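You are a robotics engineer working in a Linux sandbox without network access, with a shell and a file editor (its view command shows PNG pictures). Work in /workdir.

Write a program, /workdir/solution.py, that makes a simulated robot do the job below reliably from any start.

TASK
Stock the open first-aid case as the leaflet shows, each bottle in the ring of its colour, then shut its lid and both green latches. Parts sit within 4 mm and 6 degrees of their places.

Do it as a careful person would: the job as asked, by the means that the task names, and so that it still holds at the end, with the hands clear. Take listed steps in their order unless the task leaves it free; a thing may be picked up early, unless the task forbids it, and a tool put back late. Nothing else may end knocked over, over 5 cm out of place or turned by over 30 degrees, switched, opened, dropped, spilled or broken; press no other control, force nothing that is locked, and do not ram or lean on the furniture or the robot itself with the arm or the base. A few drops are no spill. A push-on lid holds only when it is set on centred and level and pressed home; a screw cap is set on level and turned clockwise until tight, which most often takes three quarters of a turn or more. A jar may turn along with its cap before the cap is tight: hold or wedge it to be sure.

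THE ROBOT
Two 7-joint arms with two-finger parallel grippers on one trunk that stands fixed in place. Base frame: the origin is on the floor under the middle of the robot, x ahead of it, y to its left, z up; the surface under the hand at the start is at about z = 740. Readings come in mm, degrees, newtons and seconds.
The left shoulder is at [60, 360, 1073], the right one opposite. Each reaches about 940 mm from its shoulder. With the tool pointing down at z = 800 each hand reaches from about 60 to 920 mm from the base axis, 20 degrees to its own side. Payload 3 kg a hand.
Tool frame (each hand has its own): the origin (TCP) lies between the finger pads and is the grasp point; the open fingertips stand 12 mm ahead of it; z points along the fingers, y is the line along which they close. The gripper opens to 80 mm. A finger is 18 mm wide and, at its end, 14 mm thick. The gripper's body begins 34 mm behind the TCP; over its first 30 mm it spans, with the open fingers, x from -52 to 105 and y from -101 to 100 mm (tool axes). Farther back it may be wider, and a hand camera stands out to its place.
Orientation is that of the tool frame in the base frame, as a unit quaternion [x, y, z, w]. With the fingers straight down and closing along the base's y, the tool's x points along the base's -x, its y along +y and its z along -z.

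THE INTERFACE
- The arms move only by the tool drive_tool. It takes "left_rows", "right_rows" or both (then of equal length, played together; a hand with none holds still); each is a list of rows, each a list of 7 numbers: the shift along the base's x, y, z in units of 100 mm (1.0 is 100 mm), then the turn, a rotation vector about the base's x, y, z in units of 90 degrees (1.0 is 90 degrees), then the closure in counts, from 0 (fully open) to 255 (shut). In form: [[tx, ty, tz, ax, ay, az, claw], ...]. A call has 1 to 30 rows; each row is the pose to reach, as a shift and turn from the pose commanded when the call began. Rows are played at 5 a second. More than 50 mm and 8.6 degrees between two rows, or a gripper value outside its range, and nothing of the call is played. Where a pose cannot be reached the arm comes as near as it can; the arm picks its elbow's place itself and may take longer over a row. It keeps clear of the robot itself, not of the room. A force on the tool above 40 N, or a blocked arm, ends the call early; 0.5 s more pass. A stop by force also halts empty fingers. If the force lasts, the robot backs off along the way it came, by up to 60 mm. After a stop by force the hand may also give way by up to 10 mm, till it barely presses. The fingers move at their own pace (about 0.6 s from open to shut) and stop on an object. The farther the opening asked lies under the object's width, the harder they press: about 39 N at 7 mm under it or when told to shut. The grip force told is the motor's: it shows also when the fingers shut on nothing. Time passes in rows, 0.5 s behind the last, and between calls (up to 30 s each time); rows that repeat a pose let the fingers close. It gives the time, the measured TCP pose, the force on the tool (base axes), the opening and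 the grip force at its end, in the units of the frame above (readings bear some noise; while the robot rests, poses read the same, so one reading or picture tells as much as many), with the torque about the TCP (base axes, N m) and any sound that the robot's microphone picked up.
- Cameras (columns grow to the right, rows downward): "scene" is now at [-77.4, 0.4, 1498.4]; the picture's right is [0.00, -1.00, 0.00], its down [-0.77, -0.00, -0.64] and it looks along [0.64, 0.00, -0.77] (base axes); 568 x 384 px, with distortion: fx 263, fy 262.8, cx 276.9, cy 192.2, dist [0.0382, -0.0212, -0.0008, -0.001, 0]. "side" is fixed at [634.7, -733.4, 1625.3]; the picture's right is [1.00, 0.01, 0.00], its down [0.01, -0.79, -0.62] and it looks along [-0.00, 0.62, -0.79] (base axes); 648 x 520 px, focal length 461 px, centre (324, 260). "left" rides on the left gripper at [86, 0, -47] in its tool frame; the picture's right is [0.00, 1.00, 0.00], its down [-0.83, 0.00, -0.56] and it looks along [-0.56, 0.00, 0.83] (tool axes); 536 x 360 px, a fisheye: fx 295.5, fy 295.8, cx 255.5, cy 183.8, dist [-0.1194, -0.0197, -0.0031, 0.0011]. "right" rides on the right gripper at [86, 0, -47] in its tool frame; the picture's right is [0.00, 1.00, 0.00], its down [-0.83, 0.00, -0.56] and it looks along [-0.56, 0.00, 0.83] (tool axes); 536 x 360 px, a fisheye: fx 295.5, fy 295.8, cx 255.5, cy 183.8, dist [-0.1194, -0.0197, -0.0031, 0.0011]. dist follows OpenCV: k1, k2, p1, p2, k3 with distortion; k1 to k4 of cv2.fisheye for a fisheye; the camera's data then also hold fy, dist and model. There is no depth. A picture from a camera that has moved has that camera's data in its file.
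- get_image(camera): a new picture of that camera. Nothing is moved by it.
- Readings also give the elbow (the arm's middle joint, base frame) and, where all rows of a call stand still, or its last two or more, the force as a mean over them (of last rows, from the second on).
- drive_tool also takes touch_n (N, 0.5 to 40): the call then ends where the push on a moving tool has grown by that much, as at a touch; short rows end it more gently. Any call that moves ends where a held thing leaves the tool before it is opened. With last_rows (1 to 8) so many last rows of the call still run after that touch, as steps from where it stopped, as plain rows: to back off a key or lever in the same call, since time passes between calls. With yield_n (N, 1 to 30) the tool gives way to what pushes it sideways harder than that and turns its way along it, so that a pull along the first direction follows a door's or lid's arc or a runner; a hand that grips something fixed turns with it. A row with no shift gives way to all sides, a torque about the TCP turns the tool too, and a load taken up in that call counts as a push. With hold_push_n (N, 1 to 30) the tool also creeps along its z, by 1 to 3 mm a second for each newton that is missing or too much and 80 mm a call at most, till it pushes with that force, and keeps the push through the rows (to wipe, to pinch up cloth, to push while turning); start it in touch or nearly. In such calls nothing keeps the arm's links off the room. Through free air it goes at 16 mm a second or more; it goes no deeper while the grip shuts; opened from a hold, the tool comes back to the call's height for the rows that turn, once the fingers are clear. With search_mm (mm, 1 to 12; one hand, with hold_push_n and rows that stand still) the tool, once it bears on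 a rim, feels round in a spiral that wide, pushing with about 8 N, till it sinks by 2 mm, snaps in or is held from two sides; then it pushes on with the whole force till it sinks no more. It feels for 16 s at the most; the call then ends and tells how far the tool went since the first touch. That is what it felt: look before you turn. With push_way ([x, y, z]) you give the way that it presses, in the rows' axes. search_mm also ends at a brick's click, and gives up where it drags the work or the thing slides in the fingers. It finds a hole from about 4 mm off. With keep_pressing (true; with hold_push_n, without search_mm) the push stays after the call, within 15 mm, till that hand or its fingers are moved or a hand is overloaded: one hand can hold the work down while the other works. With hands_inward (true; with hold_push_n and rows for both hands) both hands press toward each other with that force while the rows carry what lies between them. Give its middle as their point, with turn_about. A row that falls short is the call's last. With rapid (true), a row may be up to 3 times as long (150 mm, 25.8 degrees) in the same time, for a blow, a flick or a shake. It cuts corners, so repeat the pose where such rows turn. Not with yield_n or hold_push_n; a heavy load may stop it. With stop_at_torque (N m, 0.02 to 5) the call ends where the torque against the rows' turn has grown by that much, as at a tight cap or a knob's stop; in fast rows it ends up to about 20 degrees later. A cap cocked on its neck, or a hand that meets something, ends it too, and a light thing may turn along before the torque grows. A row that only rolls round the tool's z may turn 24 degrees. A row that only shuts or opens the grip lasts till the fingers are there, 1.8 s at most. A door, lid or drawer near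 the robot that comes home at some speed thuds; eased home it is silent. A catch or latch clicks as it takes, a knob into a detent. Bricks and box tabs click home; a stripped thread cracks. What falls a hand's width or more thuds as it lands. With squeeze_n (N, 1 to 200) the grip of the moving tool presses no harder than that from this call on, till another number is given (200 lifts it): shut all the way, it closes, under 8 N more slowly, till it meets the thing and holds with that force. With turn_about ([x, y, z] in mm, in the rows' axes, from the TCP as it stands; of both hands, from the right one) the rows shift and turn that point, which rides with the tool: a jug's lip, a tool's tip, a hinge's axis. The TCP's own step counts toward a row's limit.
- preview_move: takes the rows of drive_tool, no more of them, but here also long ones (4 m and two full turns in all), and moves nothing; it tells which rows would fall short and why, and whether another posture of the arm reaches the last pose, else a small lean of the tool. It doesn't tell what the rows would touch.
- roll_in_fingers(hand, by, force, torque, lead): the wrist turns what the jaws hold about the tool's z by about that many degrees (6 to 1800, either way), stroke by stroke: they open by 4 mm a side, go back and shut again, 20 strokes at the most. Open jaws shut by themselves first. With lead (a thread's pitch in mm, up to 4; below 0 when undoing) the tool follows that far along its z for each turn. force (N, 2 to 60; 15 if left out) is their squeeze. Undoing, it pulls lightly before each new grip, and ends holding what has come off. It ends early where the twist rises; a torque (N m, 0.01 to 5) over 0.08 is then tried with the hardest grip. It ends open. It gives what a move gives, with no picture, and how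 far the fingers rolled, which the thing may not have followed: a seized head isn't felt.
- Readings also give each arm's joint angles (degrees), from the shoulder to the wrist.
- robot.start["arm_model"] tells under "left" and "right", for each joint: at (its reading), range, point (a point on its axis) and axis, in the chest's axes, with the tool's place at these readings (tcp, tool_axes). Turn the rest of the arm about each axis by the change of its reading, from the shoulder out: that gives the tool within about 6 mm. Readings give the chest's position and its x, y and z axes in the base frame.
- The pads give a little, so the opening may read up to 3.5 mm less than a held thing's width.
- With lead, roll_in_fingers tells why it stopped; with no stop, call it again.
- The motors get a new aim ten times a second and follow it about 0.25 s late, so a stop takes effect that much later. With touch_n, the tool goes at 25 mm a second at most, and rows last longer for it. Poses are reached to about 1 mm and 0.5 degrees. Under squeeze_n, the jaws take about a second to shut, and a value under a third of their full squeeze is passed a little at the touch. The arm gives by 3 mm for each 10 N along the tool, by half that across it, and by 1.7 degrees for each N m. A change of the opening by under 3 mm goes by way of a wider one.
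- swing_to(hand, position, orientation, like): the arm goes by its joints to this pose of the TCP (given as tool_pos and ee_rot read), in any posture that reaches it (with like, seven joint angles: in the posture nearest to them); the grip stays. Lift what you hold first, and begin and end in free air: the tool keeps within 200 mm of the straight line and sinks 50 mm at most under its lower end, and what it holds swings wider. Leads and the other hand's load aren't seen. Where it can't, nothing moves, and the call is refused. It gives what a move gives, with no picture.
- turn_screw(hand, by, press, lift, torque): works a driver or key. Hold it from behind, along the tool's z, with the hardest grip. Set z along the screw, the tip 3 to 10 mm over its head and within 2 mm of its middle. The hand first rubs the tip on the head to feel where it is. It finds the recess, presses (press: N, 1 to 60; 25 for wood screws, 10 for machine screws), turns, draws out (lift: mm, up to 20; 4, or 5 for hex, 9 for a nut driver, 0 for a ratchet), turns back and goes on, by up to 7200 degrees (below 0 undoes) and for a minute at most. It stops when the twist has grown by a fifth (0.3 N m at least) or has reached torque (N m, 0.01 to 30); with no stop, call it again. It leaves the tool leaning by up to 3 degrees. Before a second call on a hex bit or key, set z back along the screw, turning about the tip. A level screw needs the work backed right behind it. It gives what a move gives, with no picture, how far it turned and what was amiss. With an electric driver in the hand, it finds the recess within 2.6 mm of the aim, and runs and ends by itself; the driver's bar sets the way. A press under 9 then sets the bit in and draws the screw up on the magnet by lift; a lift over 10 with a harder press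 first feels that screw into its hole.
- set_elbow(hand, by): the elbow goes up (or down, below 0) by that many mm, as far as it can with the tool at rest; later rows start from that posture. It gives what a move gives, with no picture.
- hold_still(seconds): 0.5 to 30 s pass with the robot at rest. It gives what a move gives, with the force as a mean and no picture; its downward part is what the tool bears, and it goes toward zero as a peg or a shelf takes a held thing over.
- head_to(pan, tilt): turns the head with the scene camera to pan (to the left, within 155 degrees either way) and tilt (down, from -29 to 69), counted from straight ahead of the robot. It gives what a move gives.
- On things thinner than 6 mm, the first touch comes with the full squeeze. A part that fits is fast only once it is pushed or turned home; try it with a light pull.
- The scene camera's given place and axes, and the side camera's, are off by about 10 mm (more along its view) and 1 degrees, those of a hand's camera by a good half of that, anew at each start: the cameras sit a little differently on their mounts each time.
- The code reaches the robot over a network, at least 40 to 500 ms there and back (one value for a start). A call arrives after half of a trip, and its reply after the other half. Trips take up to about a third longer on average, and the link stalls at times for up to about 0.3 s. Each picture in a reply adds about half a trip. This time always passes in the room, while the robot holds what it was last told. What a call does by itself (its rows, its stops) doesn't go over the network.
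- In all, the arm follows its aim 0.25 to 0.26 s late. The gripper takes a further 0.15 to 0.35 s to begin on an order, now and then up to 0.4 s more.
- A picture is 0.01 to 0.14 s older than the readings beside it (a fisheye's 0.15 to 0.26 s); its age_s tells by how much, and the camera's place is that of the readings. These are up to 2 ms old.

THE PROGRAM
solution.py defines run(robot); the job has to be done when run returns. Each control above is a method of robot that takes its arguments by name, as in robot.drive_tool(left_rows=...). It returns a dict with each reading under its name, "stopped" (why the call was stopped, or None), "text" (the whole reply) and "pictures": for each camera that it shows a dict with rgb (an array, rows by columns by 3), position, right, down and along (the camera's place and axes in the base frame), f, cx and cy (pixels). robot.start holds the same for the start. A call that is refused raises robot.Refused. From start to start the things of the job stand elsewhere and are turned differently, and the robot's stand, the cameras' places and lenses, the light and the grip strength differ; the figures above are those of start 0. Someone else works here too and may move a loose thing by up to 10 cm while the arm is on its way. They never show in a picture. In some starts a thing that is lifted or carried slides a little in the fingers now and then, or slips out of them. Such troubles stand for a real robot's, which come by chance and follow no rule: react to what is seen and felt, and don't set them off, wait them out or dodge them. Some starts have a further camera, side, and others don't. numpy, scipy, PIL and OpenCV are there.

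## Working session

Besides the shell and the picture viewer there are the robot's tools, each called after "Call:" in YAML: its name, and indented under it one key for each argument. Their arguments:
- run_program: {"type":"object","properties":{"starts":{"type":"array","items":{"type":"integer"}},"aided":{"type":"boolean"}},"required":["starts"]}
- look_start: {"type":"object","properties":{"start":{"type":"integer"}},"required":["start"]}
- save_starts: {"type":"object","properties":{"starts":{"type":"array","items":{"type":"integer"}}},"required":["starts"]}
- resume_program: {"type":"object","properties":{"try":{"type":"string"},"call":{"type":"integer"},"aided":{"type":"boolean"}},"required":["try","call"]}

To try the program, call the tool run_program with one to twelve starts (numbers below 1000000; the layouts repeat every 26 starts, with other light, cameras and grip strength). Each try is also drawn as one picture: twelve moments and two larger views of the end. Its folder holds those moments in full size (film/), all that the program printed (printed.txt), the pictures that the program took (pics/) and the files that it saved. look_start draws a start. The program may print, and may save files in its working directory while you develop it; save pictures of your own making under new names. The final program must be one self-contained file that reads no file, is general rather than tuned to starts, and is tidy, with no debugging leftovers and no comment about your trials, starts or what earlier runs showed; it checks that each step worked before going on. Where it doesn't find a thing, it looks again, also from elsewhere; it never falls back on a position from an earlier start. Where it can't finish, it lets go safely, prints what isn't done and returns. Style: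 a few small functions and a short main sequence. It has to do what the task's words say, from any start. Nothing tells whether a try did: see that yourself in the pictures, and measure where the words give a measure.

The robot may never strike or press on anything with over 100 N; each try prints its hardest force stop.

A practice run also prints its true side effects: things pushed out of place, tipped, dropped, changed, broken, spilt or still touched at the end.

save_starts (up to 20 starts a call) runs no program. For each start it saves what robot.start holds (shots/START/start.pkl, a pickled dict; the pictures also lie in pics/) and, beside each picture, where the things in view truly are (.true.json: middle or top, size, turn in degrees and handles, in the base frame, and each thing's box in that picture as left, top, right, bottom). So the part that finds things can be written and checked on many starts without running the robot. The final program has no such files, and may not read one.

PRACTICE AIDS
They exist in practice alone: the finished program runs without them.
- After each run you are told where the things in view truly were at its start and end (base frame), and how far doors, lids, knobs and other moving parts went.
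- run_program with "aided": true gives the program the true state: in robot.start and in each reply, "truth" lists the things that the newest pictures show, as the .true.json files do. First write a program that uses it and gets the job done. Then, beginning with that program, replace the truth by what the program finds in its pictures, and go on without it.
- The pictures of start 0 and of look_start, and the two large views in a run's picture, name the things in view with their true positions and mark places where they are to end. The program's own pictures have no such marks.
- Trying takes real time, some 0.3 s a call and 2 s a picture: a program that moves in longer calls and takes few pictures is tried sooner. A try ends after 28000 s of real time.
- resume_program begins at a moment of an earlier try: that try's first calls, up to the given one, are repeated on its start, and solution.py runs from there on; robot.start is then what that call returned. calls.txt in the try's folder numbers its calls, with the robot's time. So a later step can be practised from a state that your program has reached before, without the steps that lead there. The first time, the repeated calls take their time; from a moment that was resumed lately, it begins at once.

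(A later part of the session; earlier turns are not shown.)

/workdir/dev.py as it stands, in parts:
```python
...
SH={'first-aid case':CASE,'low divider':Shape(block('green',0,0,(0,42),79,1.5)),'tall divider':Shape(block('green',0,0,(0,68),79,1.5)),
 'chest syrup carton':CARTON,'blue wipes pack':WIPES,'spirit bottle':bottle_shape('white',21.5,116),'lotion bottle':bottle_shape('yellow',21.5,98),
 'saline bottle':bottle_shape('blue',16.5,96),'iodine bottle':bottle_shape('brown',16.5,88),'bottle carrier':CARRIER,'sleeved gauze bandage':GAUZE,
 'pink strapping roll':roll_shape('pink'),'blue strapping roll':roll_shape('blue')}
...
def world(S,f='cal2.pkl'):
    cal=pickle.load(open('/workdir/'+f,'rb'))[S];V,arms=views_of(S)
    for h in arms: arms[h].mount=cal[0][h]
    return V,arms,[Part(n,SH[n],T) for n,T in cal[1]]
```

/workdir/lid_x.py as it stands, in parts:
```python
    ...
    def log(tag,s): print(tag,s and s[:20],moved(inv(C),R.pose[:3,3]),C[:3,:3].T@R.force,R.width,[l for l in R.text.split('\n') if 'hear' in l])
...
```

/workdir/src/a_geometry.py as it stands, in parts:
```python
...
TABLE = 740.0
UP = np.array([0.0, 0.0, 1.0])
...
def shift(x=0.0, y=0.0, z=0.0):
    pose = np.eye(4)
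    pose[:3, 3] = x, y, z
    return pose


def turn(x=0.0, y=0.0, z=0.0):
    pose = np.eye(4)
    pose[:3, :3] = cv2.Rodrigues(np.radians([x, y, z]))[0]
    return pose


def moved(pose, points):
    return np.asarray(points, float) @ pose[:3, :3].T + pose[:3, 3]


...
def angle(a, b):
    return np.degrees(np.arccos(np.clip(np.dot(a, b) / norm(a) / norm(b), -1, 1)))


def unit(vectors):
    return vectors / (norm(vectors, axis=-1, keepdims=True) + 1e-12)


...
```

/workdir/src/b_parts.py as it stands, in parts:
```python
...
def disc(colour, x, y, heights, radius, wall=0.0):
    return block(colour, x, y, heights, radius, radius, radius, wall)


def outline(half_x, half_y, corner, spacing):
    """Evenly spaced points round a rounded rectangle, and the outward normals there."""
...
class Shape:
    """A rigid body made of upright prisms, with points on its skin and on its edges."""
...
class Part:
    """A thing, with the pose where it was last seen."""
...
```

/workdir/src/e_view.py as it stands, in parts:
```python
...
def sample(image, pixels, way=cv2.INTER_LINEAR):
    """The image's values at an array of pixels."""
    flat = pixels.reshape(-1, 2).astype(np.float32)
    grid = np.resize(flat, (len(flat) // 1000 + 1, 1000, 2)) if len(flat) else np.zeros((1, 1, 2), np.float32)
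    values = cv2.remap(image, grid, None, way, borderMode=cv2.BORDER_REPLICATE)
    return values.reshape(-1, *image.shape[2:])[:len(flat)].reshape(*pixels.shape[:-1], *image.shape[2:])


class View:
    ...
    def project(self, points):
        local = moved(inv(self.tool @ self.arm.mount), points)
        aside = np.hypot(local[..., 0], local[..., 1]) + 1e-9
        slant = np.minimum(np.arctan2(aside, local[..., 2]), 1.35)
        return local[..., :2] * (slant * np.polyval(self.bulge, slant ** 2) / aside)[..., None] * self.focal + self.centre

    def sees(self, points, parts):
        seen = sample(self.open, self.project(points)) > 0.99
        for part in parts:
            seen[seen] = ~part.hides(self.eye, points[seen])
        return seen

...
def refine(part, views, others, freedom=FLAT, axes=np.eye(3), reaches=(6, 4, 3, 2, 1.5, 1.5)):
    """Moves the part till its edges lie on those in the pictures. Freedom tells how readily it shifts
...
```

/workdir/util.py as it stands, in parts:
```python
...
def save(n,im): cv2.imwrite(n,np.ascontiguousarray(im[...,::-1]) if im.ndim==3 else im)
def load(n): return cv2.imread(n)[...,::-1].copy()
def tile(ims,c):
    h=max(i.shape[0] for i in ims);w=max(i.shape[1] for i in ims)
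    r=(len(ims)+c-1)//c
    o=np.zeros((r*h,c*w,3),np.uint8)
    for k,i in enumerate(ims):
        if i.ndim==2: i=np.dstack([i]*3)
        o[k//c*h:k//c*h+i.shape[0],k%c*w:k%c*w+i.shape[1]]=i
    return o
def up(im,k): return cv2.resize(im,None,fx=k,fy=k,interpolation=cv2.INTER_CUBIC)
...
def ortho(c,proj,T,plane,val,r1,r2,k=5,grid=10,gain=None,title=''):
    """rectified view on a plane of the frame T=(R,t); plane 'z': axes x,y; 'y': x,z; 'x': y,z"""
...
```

View /workdir/v/t.png

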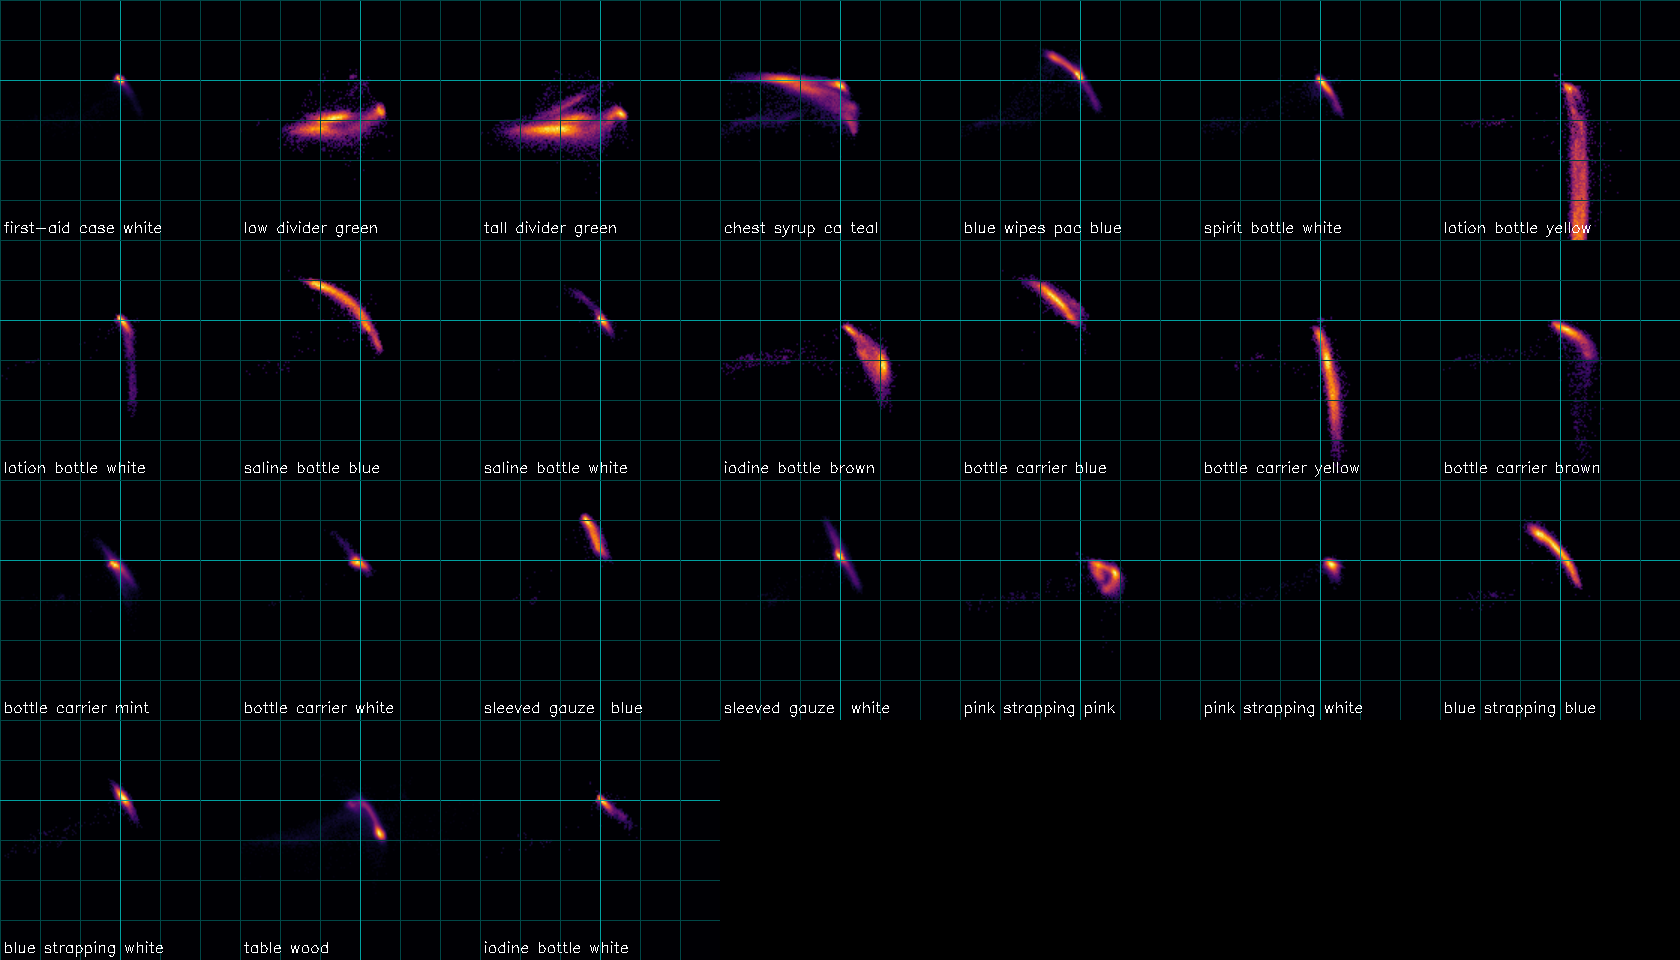

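```bash
cd /workdir && cat > src/f_find.py <<'EOF'
# ---------------------------------------------------------------- finding things

HUES = {                                      # log(red / green) and log(blue / green), and their spreads
    "wood": (0.24, -0.41, 0.06, 0.08), "white": (0.02, -0.01, 0.06, 0.08), "mint": (-0.085, -0.05, 0.04, 0.05),
    "green": (-0.6, -0.58, 0.32, 0.17), "teal": (-0.65, -0.02, 0.3, 0.12), "blue": (-0.3, 0.34, 0.27, 0.17),
    "yellow": (0.2, -1.5, 0.12, 0.55), "brown": (0.52, -0.55, 0.12, 0.22), "pink": (0.36, -0.13, 0.11, 0.1),
    "beige": (0.17, -0.23, 0.05, 0.05)}
WHITE_OVER_WOOD = np.array([1.55, 1.88, 2.78])
WORKTOP = np.array([(200, -720), (1080, 760)])
CELL, LAYER = 4.0, 8.0


def table_grid(area, height=0.0, cell=CELL):
    x, y = np.meshgrid(*[np.arange(low, high, cell) for low, high in np.transpose(area)], indexing="ij")
    return np.dstack([x, y, np.full(x.shape, TABLE + height)])


def balance(views):
    """Sets a camera's white from the colour that the table has in its pictures."""
    spots = table_grid([(330, -520), (950, 520)], cell=10).reshape(-1, 3)
    colours = np.vstack([sample(view.rgb, view.project(spots[view.sees(spots, [])])) for view in views])
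    warmth = colours[:, 0] / (colours[:, 2] + 1)
    views[0].arm.white = np.median(colours[warmth > 0.88 * np.percentile(warmth, 75)], axis=0) * WHITE_OVER_WOOD


def likeness(view, rgb, colour):
    """How much pixels look like a named colour, from 0 to 1."""
    red, green, blue = np.moveaxis(np.log(rgb / view.arm.white + 0.04, dtype=np.float32), -1, 0)
    redness, blueness, red_spread, blue_spread = HUES[colour]
    return np.exp(-(((red - green - redness) / red_spread) ** 2 + ((blue - green - blueness) / blue_spread) ** 2) / 2)


def agreement(part, views, others):
    """How well the pictures show the part's colours where they would be in sight, from 0 to 1."""
    shape, stride = part.shape, len(part.shape.skin) // 1500 + 1
    points, normals = moved(part.pose, shape.skin[::stride]), shape.normals[::stride] @ part.pose[:3, :3].T
    sums = {colour: np.zeros(2) for colour in set(shape.colours)}
    for view in views:
        weights = (unit(view.eye - points) * normals).sum(1) - 0.2
        seen = weights > 0
        seen[seen] = view.sees(points[seen], [part, *others])
        for colour in sums:
            these = seen & (shape.colours[::stride] == colour)
            alike = likeness(view, sample(view.rgb, view.project(points[these])), colour)
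            sums[colour] += alike @ weights[these], weights[these].sum()
    alike, areas = np.transpose(list(sums.values())) + [[1e-6], [1e-3]]
    return np.exp(np.average(np.log(alike / areas + 0.01), weights=np.sqrt(areas)))


class ColourMap:
    """For each spot over an area of the table, how much the pictures agree that it has a colour."""

    def __init__(self, views, area, screens=()):
        self.views, self.area, self.layers, self.stacks = views, area, {}, []
        for view in views:
            trust = view.open.copy()
            for part in screens:
                shade = np.ones_like(trust)
                hull = cv2.convexHull(view.project(moved(part.pose, part.shape.rims[:, :3])).astype(np.int32))
                trust *= cv2.fillConvexPoly(shade, hull, 0.05)
            self.stacks.append(np.dstack([likeness(view, view.rgb, colour) * trust for colour in HUES] + [trust]))

    def layer(self, colour, level):
        if level not in self.layers:
            spots, total = table_grid(self.area, level * LAYER), 0
            for view, stack in zip(self.views, self.stacks):
                nearness = (400 / norm(spots - view.eye, axis=2, keepdims=True)).astype(np.float32) ** 4
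                total = total + sample(stack, view.project(spots)) * nearness
            self.layers[level] = dict(zip(HUES, np.moveaxis(total / (total[..., -1:] + 0.002), 2, 0).copy()))
        return self.layers[level][colour]

    def fit(self, groups, pose):
        """For each spot, how well groups of coloured points fit when shifted there."""
        score = 1
        for colour, points in groups:
            cells = np.round(moved(pose, points) / (CELL, CELL, LAYER)).astype(int)
            (rows, columns), rim = self.layer(colour, 0).shape, abs(cells[:, :2]).max()
            total = np.zeros((rows + 2 * rim, columns + 2 * rim), np.float32)
            for row, column, level in cells:
                total[rim - row:, rim - column:][:rows, :columns] += self.layer(colour, level)
            score = score * (total[rim:, rim:][:rows, :columns] / len(cells)) ** (1 / len(groups))
        return score

    def guesses(self, shape, lie, yaws, count):
        """The likeliest poses of a shape that lies on the table in a given way."""
        points, chance = moved(lie, shape.skin), np.random.default_rng(0)
        upper = (shape.normals @ lie[2, :3] > -0.3) & (points[:, 2] > 1)
        groups = [(colour, chance.choice(points[upper & (shape.colours == colour)], 60)) for colour in sorted(set(shape.colours))]
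        low, high = points.min(0), points.max(0)
        around = outline(*((high - low)[:2] / 2 + 10), 10, 10)[0] + (low + high)[:2] / 2
        groups.append(("wood", np.c_[around, np.full(len(around), np.median(points[upper, 2]))]))
        scores = np.array([self.fit(groups, turn(z=yaw)) for yaw in yaws])
        spots, poses = table_grid(self.area), []
        for _ in range(count):
            index, row, column = np.unravel_index(scores.argmax(), scores.shape)
            poses.append(shift(*spots[row, column]) @ turn(z=yaws[index]) @ lie)
            alike = abs((yaws - yaws[index] + 180) % 360 - 180) < 40
            scores[alike, max(row - 6, 0):row + 7, max(column - 6, 0):column + 7] = 0
        return poses


def nearest_views(views, point, others, count=4):
    """The pictures that show a point best."""
    return sorted(views, key=lambda view: norm(view.eye - point) + 1000 * (not view.sees(point[None], others)[0]))[:count]


EOF
cat > t.py <<'EOF'
from dev import *
SH['tray']=TRAY;SH['beige']=Shape(disc('beige',0,0,(0,48),18.5))
def period(n): return 360 if n in('tray','bottle carrier') else 5 if ('bottle' in n or 'roll' in n or n=='beige') else 180
out={}
for S in eval(sys.argv[1]):
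    t0=time.time();V,arms,ps=world(S)
    for a in arms.values(): balance([v for v in V if v.arm is a])
    case=ps[0];lid=Part('l',LID,case.pose@shift(0,90,75)@turn(x=-104))
    M=ColourMap(V,WORKTOP,[case,lid]);line=[]
    for n,sh in SH.items():
        if 'case' in n: continue
        lie=shift(z=14)@turn(x=90) if 'gauze' in n else shift(z=6*('divider' in n));res=[]
        for T in M.guesses(sh,lie,np.arange(0,period(n),6),5):
            p=Part(n,sh,T);W=nearest_views(V,p.middle,[case,lid]);e=refine(p,W,[case]);a=agreement(p,W,[case])
            d=min([norm((q.middle-p.middle)[:2])+(99*(angle(q.pose[:3,0],p.pose[:3,0])>10) if 'carr' in n else 0) for q in ps if q.name==n],default=-1);res.append((e*a,e,a,d,p.pose))
        res.sort(key=lambda r:-r[0]);k=max(1,sum(q.name==n for q in ps))
        out[S,n]=res
        if any(r[3]>3 for r in res[:k]): print('  BAD',S,n,np.array([r[:4] for r in res]))
    print(S,round(time.time()-t0,1),flush=True)
pickle.dump(out,open(f'det{sys.argv[2]}.pkl','wb'))
EOF
(python t.py 'range(0,13)' a > a.log 2>&1 & python t.py 'range(13,26)' b > b.log 2>&1; wait); cat a.log b.log
cat > t2.py <<'EOF'
from dev import *
o={**pickle.load(open('deta.pkl','rb')),**pickle.load(open('detb.pkl','rb'))}
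for n in dict.fromkeys(k[1] for k in o):
    G=[];B=[]
    for (S,m),res in o.items():
        if m!=n: continue
        for i,r in enumerate(res):
            good=0<=r[3]<3 if r[3]>=0 else i==0
            if good: G.append((*r[:3],S))
            elif r[3]>10 or r[3]<0: B.append((*r[:3],S))
    G=np.array(G);B=np.array(B);print(n[:14].ljust(14),'good min',G[:,:3].min(0),G[G[:,0].argmin(),3],'med',np.median(G[:,:3],0),'worst bad',B[B[:,0].argmax()])
EOF
python t2.py
```

```text
  BAD 0 chest syrup carton [[  0.11   0.42   0.26 266.12]
 [  0.06   0.32   0.2  281.23]
 [  0.05   0.28   0.17 290.91]
 [  0.04   0.28   0.15 299.76]
 [  0.03   0.24   0.11 318.51]]
0 20.2
1 17.3
  BAD 2 low divider [[  0.19   0.5    0.39  62.01]
 [  0.11   0.34   0.33 113.44]
 [  0.11   0.39   0.29  35.32]
 [  0.08   0.27   0.28  84.92]
 [  0.05   0.17   0.3   95.94]]
  BAD 2 blue strapping roll [[  0.31   0.66   0.47   2.67]
 [  0.13   0.38   0.35 317.05]
 [  0.1    0.47   0.22 259.04]
 [  0.07   0.34   0.2  321.11]
 [  0.06   0.42   0.15 198.37]]
2 16.4
  BAD 3 tall divider [[ 0.07  0.28  0.24 60.33]
 [ 0.05  0.2   0.26 25.16]
 [ 0.05  0.23  0.22  6.83]
 [ 0.05  0.19  0.25 59.97]
 [ 0.03  0.15  0.18 56.83]]
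  BAD 3 blue strapping roll [[  0.32   0.73   0.44   3.58]
 [  0.23   0.58   0.4    2.38]
 [  0.1    0.42   0.24 135.46]
 [  0.08   0.37   0.21 118.73]
 [  0.05   0.21   0.24 205.11]]
3 15.8
  BAD 4 tall divider [[ 0.07  0.23  0.32 12.33]
 [ 0.03  0.16  0.2  42.29]
 [ 0.03  0.15  0.21 53.99]
 [ 0.02  0.12  0.21 30.59]
 [ 0.02  0.11  0.2  19.56]]
  BAD 4 blue strapping roll [[  0.24   0.57   0.42   3.37]
 [  0.24   0.58   0.41   2.86]
 [  0.16   0.46   0.34 146.11]
 [  0.06   0.38   0.16 164.72]
 [  0.06   0.27   0.21 191.56]]
4 16.0
  BAD 5 spirit bottle [[  0.14   0.18   0.78 518.19]
 [  0.12   0.27   0.43 674.2 ]
 [  0.1    0.13   0.75 544.19]
 [  0.07   0.14   0.46 573.04]
 [  0.03   0.17   0.2  446.76]]
5 15.2
  BAD 6 spirit bottle [[  0.16   0.36   0.44   6.77]
 [  0.13   0.35   0.37 333.79]
 [  0.13   0.28   0.45 327.91]
 [  0.08   0.34   0.23 218.85]
 [  0.06   0.32   0.18 331.11]]
  BAD 6 pink strapping roll [[  0.27   0.58   0.47   3.37]
 [  0.26   0.57   0.46   3.16]
 [  0.12   0.58   0.2  241.9 ]
 [  0.07   0.43   0.15 289.33]
 [  0.06   0.47   0.14 104.14]]
  BAD 6 blue strapping roll [[  0.18   0.43   0.42 506.41]
 [  0.09   0.39   0.22 526.3 ]
 [  0.07   0.29   0.25 221.97]
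 [  0.07   0.32   0.22 220.72]
 [  0.05   0.27   0.18 414.78]]
6 15.8
  BAD 7 low divider [[  0.26   0.44   0.59  73.51]
 [  0.26   0.36   0.72  51.29]
 [  0.22   0.47   0.47  92.5 ]
 [  0.14   0.43   0.33 115.09]
 [  0.05   0.19   0.26  74.75]]
  BAD 7 spirit bottle [[  0.21   0.45   0.47 601.36]
 [  0.16   0.36   0.45 641.02]
 [  0.12   0.33   0.35 671.32]
 [  0.09   0.44   0.2  497.23]
 [  0.05   0.28   0.17 451.65]]
7 14.3
  BAD 8 tall divider [[ 0.1   0.27  0.36 27.95]
 [ 0.07  0.26  0.27 39.09]
 [ 0.03  0.24  0.14 13.26]
 [ 0.03  0.22  0.14 44.98]
 [ 0.02  0.12  0.14 60.32]]
  BAD 8 spirit bottle [[  0.23   0.46   0.5  475.96]
 [  0.22   0.43   0.51 494.72]
 [  0.18   0.39   0.47 483.15]
 [  0.14   0.38   0.36 451.87]
 [  0.11   0.3    0.35 489.83]]
  BAD 8 blue strapping roll [[  0.32   0.74   0.43   1.36]
 [  0.09   0.46   0.2  195.39]
 [  0.07   0.33   0.21 205.8 ]
 [  0.06   0.32   0.2  292.34]
 [  0.05   0.41   0.13 280.08]]
8 16.6
  BAD 9 tall divider [[ 0.26  0.51  0.51 28.78]
 [ 0.13  0.26  0.5   5.26]
 [ 0.04  0.21  0.21 27.72]
 [ 0.02  0.18  0.12 55.57]
 [ 0.02  0.18  0.11 69.75]]
9 13.1
  BAD 10 spirit bottle [[  0.22   0.44   0.5  476.57]
 [  0.15   0.38   0.4  501.82]
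 [  0.13   0.24   0.53 653.87]
 [  0.05   0.31   0.17 315.99]
 [  0.04   0.18   0.25 690.3 ]]
  BAD 10 blue strapping roll [[  0.27   0.61   0.45   4.01]
 [  0.24   0.66   0.37   0.89]
 [  0.08   0.33   0.24 126.74]
 [  0.07   0.35   0.19 126.98]
 [  0.06   0.29   0.22 121.87]]
10 11.7
11 13.3
  BAD 12 low divider [[  0.28   0.39   0.72  61.29]
 [  0.22   0.37   0.6   70.24]
 [  0.12   0.31   0.4   85.52]
 [  0.07   0.3    0.24 110.11]
 [  0.06   0.29   0.2   90.72]]
  BAD 12 tall divider [[ 0.2   0.44  0.46 40.12]
 [ 0.04  0.26  0.17 73.28]
 [ 0.03  0.16  0.17 59.32]
 [ 0.02  0.14  0.17 58.05]
 [ 0.02  0.13  0.16 34.67]]
  BAD 12 chest syrup carton [[  0.06   0.34   0.17 602.95]
 [  0.04   0.33   0.13 562.22]
 [  0.04   0.36   0.11 583.18]
 [  0.04   0.26   0.15 581.26]
 [  0.04   0.28   0.14 550.84]]
  BAD 12 pink strapping roll [[  0.35   0.67   0.52   1.08]
 [  0.26   0.64   0.4    3.06]
 [  0.11   0.65   0.16 308.02]
 [  0.08   0.47   0.16 304.95]
 [  0.05   0.48   0.11 199.91]]
12 15.4
  BAD 13 spirit bottle [[  0.2    0.37   0.55   9.21]
 [  0.16   0.38   0.41  78.77]
 [  0.12   0.27   0.44  21.84]
 [  0.09   0.24   0.37  48.07]
 [  0.06   0.27   0.21 162.77]]
  BAD 13 sleeved gauze bandage [[  0.14   0.42   0.34 282.61]
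 [  0.14   0.78   0.18   0.23]
 [  0.13   0.75   0.17   0.43]
 [  0.12   0.44   0.28 296.44]
 [  0.05   0.34   0.16  97.93]]
  BAD 13 blue strapping roll [[  0.3    0.7    0.43   3.69]
 [  0.21   0.6    0.34   2.98]
 [  0.07   0.44   0.17  89.24]
 [  0.06   0.4    0.16  96.93]
 [  0.06   0.44   0.14 172.35]]
13 17.7
  BAD 14 spirit bottle [[  0.06   0.18   0.34 605.77]
 [  0.05   0.16   0.3  626.67]
 [  0.03   0.14   0.24 643.22]
 [  0.03   0.12   0.28 514.78]
 [  0.03   0.12   0.24 526.07]]
14 17.1
15 17.6
  BAD 16 low divider [[ 0.16  0.45  0.36 63.81]
 [ 0.14  0.32  0.44 93.01]
 [ 0.1   0.23  0.42 66.37]
 [ 0.08  0.21  0.37 77.01]
 [ 0.04  0.16  0.25 48.09]]
  BAD 16 tall divider [[ 0.11  0.31  0.36 73.05]
 [ 0.07  0.22  0.35 48.14]
 [ 0.05  0.18  0.26 13.28]
 [ 0.05  0.21  0.22 21.73]
 [ 0.05  0.19  0.23 69.75]]
16 14.8
17 14.9
  BAD 18 chest syrup carton [[ 0.11  0.3   0.37 21.13]
 [ 0.06  0.3   0.2  69.17]
 [ 0.06  0.25  0.23 46.72]
 [ 0.06  0.27  0.21 46.55]
 [ 0.05  0.21  0.22 46.58]]
18 16.0
  BAD 19 low divider [[ 0.41  0.56  0.74 62.19]
 [ 0.33  0.75  0.43  0.23]
 [ 0.16  0.3   0.54 69.54]
 [ 0.15  0.31  0.47 70.28]
 [ 0.14  0.33  0.42 78.28]]
  BAD 19 tall divider [[ 0.14  0.35  0.41 63.38]
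 [ 0.12  0.29  0.41 28.64]
 [ 0.1   0.26  0.38  9.17]
 [ 0.06  0.24  0.25 39.2 ]
 [ 0.03  0.15  0.17 57.15]]
  BAD 19 blue wipes pack [[ 0.41  0.69  0.6   7.7 ]
 [ 0.24  0.53  0.46 32.27]
 [ 0.13  0.32  0.39  8.21]
 [ 0.11  0.34  0.32 41.38]
 [ 0.08  0.29  0.29 51.2 ]]
19 15.9
  BAD 20 tall divider [[ 0.07  0.25  0.3  83.79]
 [ 0.06  0.22  0.25 38.93]
 [ 0.03  0.18  0.16 64.57]
 [ 0.02  0.15  0.15 62.44]
 [ 0.02  0.1   0.16 32.98]]
  BAD 20 chest syrup carton [[  0.07   0.41   0.18 658.45]
 [  0.05   0.26   0.2  266.17]
 [  0.04   0.28   0.13 632.13]
 [  0.03   0.22   0.14 623.8 ]
 [  0.03   0.2    0.14 254.75]]
  BAD 20 lotion bottle [[  0.05   0.24   0.21 641.03]
 [  0.04   0.2    0.2  625.64]
 [  0.04   0.2    0.19 616.33]
 [  0.03   0.18   0.19 617.48]
 [  0.03   0.16   0.19 613.76]]
20 19.6
  BAD 21 chest syrup carton [[ 0.36  0.77  0.47 15.08]
 [ 0.13  0.37  0.37 41.36]
 [ 0.08  0.24  0.32  8.94]
 [ 0.05  0.27  0.19 43.54]
 [ 0.05  0.21  0.23 70.64]]
  BAD 21 spirit bottle [[  0.12   0.33   0.36 616.11]
 [  0.07   0.21   0.32 622.19]
 [  0.06   0.21   0.3  619.84]
 [  0.05   0.18   0.3  744.93]
 [  0.05   0.22   0.21 645.09]]
21 14.9
  BAD 22 spirit bottle [[  0.14   0.39   0.35 575.97]
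 [  0.08   0.28   0.3  470.71]
 [  0.06   0.29   0.19 429.92]
 [  0.04   0.19   0.21 689.26]
 [  0.04   0.18   0.21 721.4 ]]
22 12.7
  BAD 23 blue strapping roll [[  0.28   0.61   0.46   2.05]
 [  0.25   0.6    0.42   3.86]
 [  0.1    0.4    0.26 294.22]
 [  0.09   0.36   0.25 242.88]
 [  0.06   0.27   0.22 134.57]]
23 11.6
  BAD 24 tall divider [[ 0.29  0.53  0.54  7.21]
 [ 0.22  0.46  0.49 26.94]
 [ 0.19  0.43  0.43 39.09]
 [ 0.1   0.3   0.34 71.19]
 [ 0.07  0.39  0.17 50.31]]
  BAD 24 chest syrup carton [[ 0.17  0.49  0.36 39.37]
 [ 0.16  0.39  0.42 12.54]
 [ 0.09  0.26  0.35  9.98]
 [ 0.06  0.18  0.31 54.29]
 [ 0.03  0.17  0.19 41.86]]
  BAD 24 lotion bottle [[  0.12   0.31   0.39 475.06]
 [  0.05   0.27   0.2  639.75]
 [  0.03   0.13   0.22 685.1 ]
 [  0.02   0.11   0.21 645.76]
 [  0.02   0.1    0.21 644.86]]
  BAD 24 blue strapping roll [[  0.3    0.62   0.49   3.59]
 [  0.23   0.56   0.41   1.54]
 [  0.11   0.39   0.28  78.39]
 [  0.09   0.35   0.26 106.34]
 [  0.06   0.4    0.15 330.54]]
24 13.8
  BAD 25 blue strapping roll [[  0.13   0.53   0.25   1.24]
 [  0.09   0.39   0.24 176.67]
 [  0.07   0.41   0.17 182.94]
 [  0.05   0.35   0.15 121.31]
 [  0.04   0.2    0.21 150.45]]
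25 13.4
low divider    good min [0.24 0.53 0.4 ] 18.0 med [0.39 0.71 0.54] worst bad [ 0.41  0.56  0.74 19.  ]
tall divider   good min [0.29 0.52 0.53] 14.0 med [0.39 0.62 0.6 ] worst bad [ 0.31  0.6   0.51 15.  ]
chest syrup ca good min [0.32 0.76 0.36] 14.0 med [0.38 0.93 0.42] worst bad [ 0.36  0.77  0.47 21.  ]
blue wipes pac good min [0.33 0.59 0.5 ] 15.0 med [0.4  0.68 0.57] worst bad [0.27 0.55 0.49 7.  ]
spirit bottle  good min [0.3  0.61 0.45] 17.0 med [0.35 0.68 0.51] worst bad [0.23 0.46 0.5  8.  ]
lotion bottle  good min [0.25 0.57 0.42] 1.0 med [0.31 0.65 0.48] worst bad [0.25 0.6  0.41 9.  ]
saline bottle  good min [0.22 0.56 0.35] 14.0 med [0.32 0.7  0.46] worst bad [ 0.12  0.4   0.3  13.  ]
iodine bottle  good min [0.21 0.56 0.36] 19.0 med [0.29 0.66 0.46] worst bad [ 0.19  0.48  0.39 22.  ]
bottle carrier good min [0.12 0.69 0.15] 25.0 med [0.16 0.8  0.21] worst bad [0.06 0.39 0.16 9.  ]
sleeved gauze  good min [0.12 0.66 0.16] 22.0 med [0.17 0.78 0.21] worst bad [ 0.14  0.42  0.34 13.  ]
pink strapping good min [0.17 0.45 0.3 ] 14.0 med [0.26 0.61 0.44] worst bad [ 0.14  0.61  0.23 21.  ]
blue strapping good min [0.13 0.53 0.25] 25.0 med [0.3  0.7  0.44] worst bad [0.18 0.43 0.42 6.  ]
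tray           good min [0.03 0.25 0.12] 1.0 med [0.1  0.4  0.27] worst bad [0.12 0.43 0.28 5.  ]
beige          good min [0.04 0.11 0.1 ] 25.0 med [0.09 0.49 0.24] worst bad [0.12 0.34 0.35 0.  ]
```

```bash
cd /workdir && cp t.py det.py && cp t2.py det2.py && cat > t.py <<'EOF'
from dev import *
ims=[]
for S in (20,6):
    V,arms,ps=world(S)
    for a in arms.values(): balance([v for v in V if v.arm is a]);print(a.white)
    case=ps[0];lid=Part('l',LID,case.pose@shift(0,90,75)@turn(x=-104))
    M=ColourMap(V,WORKTOP,[case,lid]);G=table_grid(WORKTOP,16)
    w=[sample(s[...,-1].copy(),v.project(G))[...,None]*(400/norm(G-v.eye,axis=2,keepdims=True))**8 for v,s in zip(V,M.stacks)]
    rgb=sum(sample(v.rgb,v.project(G))*k for v,k in zip(V,w))/(sum(w)+1e-9)
    for im in (rgb*1.3,np.dstack([M.layer('wood',0)]*3)*255,np.dstack([M.layer('yellow',5),M.layer('teal',4),M.layer('white',10)])*255):
        ims.append(up(im.clip(0,255).astype(np.uint8)[::-1,::-1].copy(),1.5))
save('v/t.png',tile(ims,3))
EOF
python t.py
```

```text
[169.18 167.67 168.8 ]
[179.07 172.9  171.49]
[151.04 149.81 152.33]
[132.45 131.5  131.67]
```

View /workdir/v/t.png

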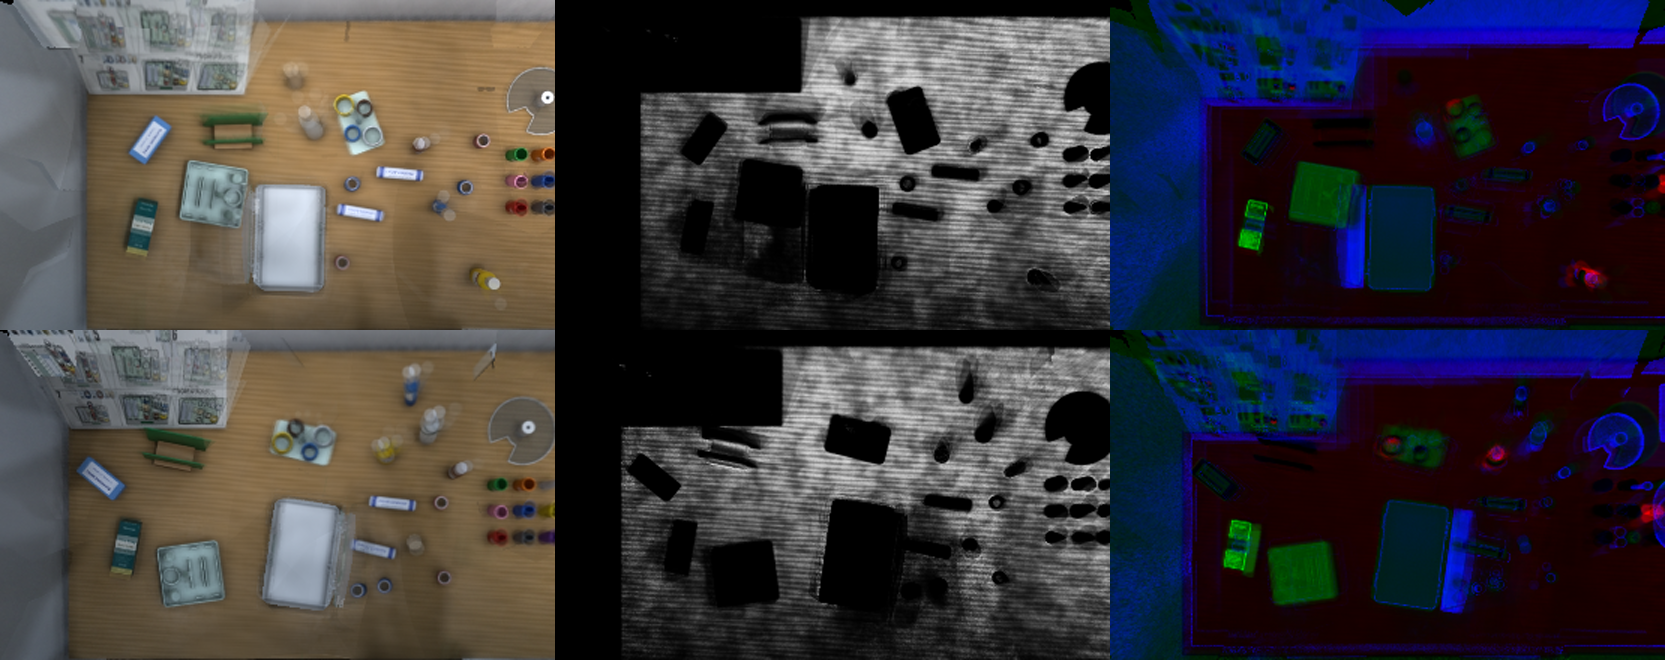

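```bash
cd /workdir && cat >> dev.py <<'EOF'
def avg_ortho(items,plane,val,r1,r2,k=4,title=''):
    cs=[dict(rgb=v.rgb,v=v,T=T) for v,T in items]
    return ortho(cs,lambda c,Q:c['v'].project(moved(c['T'],Q)),(np.eye(3),np.zeros(3)),plane,val,r1,r2,k,title=title)
EOF
cat > t.py <<'EOF'
from dev import *
I={}
for S in (0,2,5,7,8,12,16,21,22,19):
    V,arms,ps=world(S);lid=Part('l',LID,ps[0].pose@shift(0,90,75)@turn(x=-104))
    for p in ps:
        for v in V:
            d=v.eye-p.middle;el=90-angle(d,UP)
            if not v.sees(moved(p.pose,p.shape.skin[::40]),[o for o in ps+[lid] if o is not p and 'div' not in o.name]).all() or norm(d)>600: continue
            if 'bottle' in p.name and 'carr' not in p.name:
                if el<45: I.setdefault(p.name,[]).append((v,shift(*p.pose[:3,3])@turn(z=np.degrees(np.arctan2(d[1],d[0])))))
            elif el>55: I.setdefault(p.name,[]).append((v,p.pose@turn(x=-90) if 'gauze' in p.name else p.pose))
ims=[avg_ortho(I['chest syrup carton'],'z',40,(-40,40),(-80,80)),avg_ortho(I['blue wipes pack'],'z',29,(-40,40),(-80,80)),avg_ortho(I['sleeved gauze bandage'],'z',12,(-40,40),(-80,80)),
avg_ortho(I['low divider'],'z',14,(-85,85),(-40,90)),avg_ortho(I['low divider'][:1],'z',0,(-85,85),(-40,90))]
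save('v/t.png',np.hstack([np.pad(i,((0,640-len(i)),(0,0),(0,0))) for i in ims]))
EOF
python t.py
```

```text
(no output)
```

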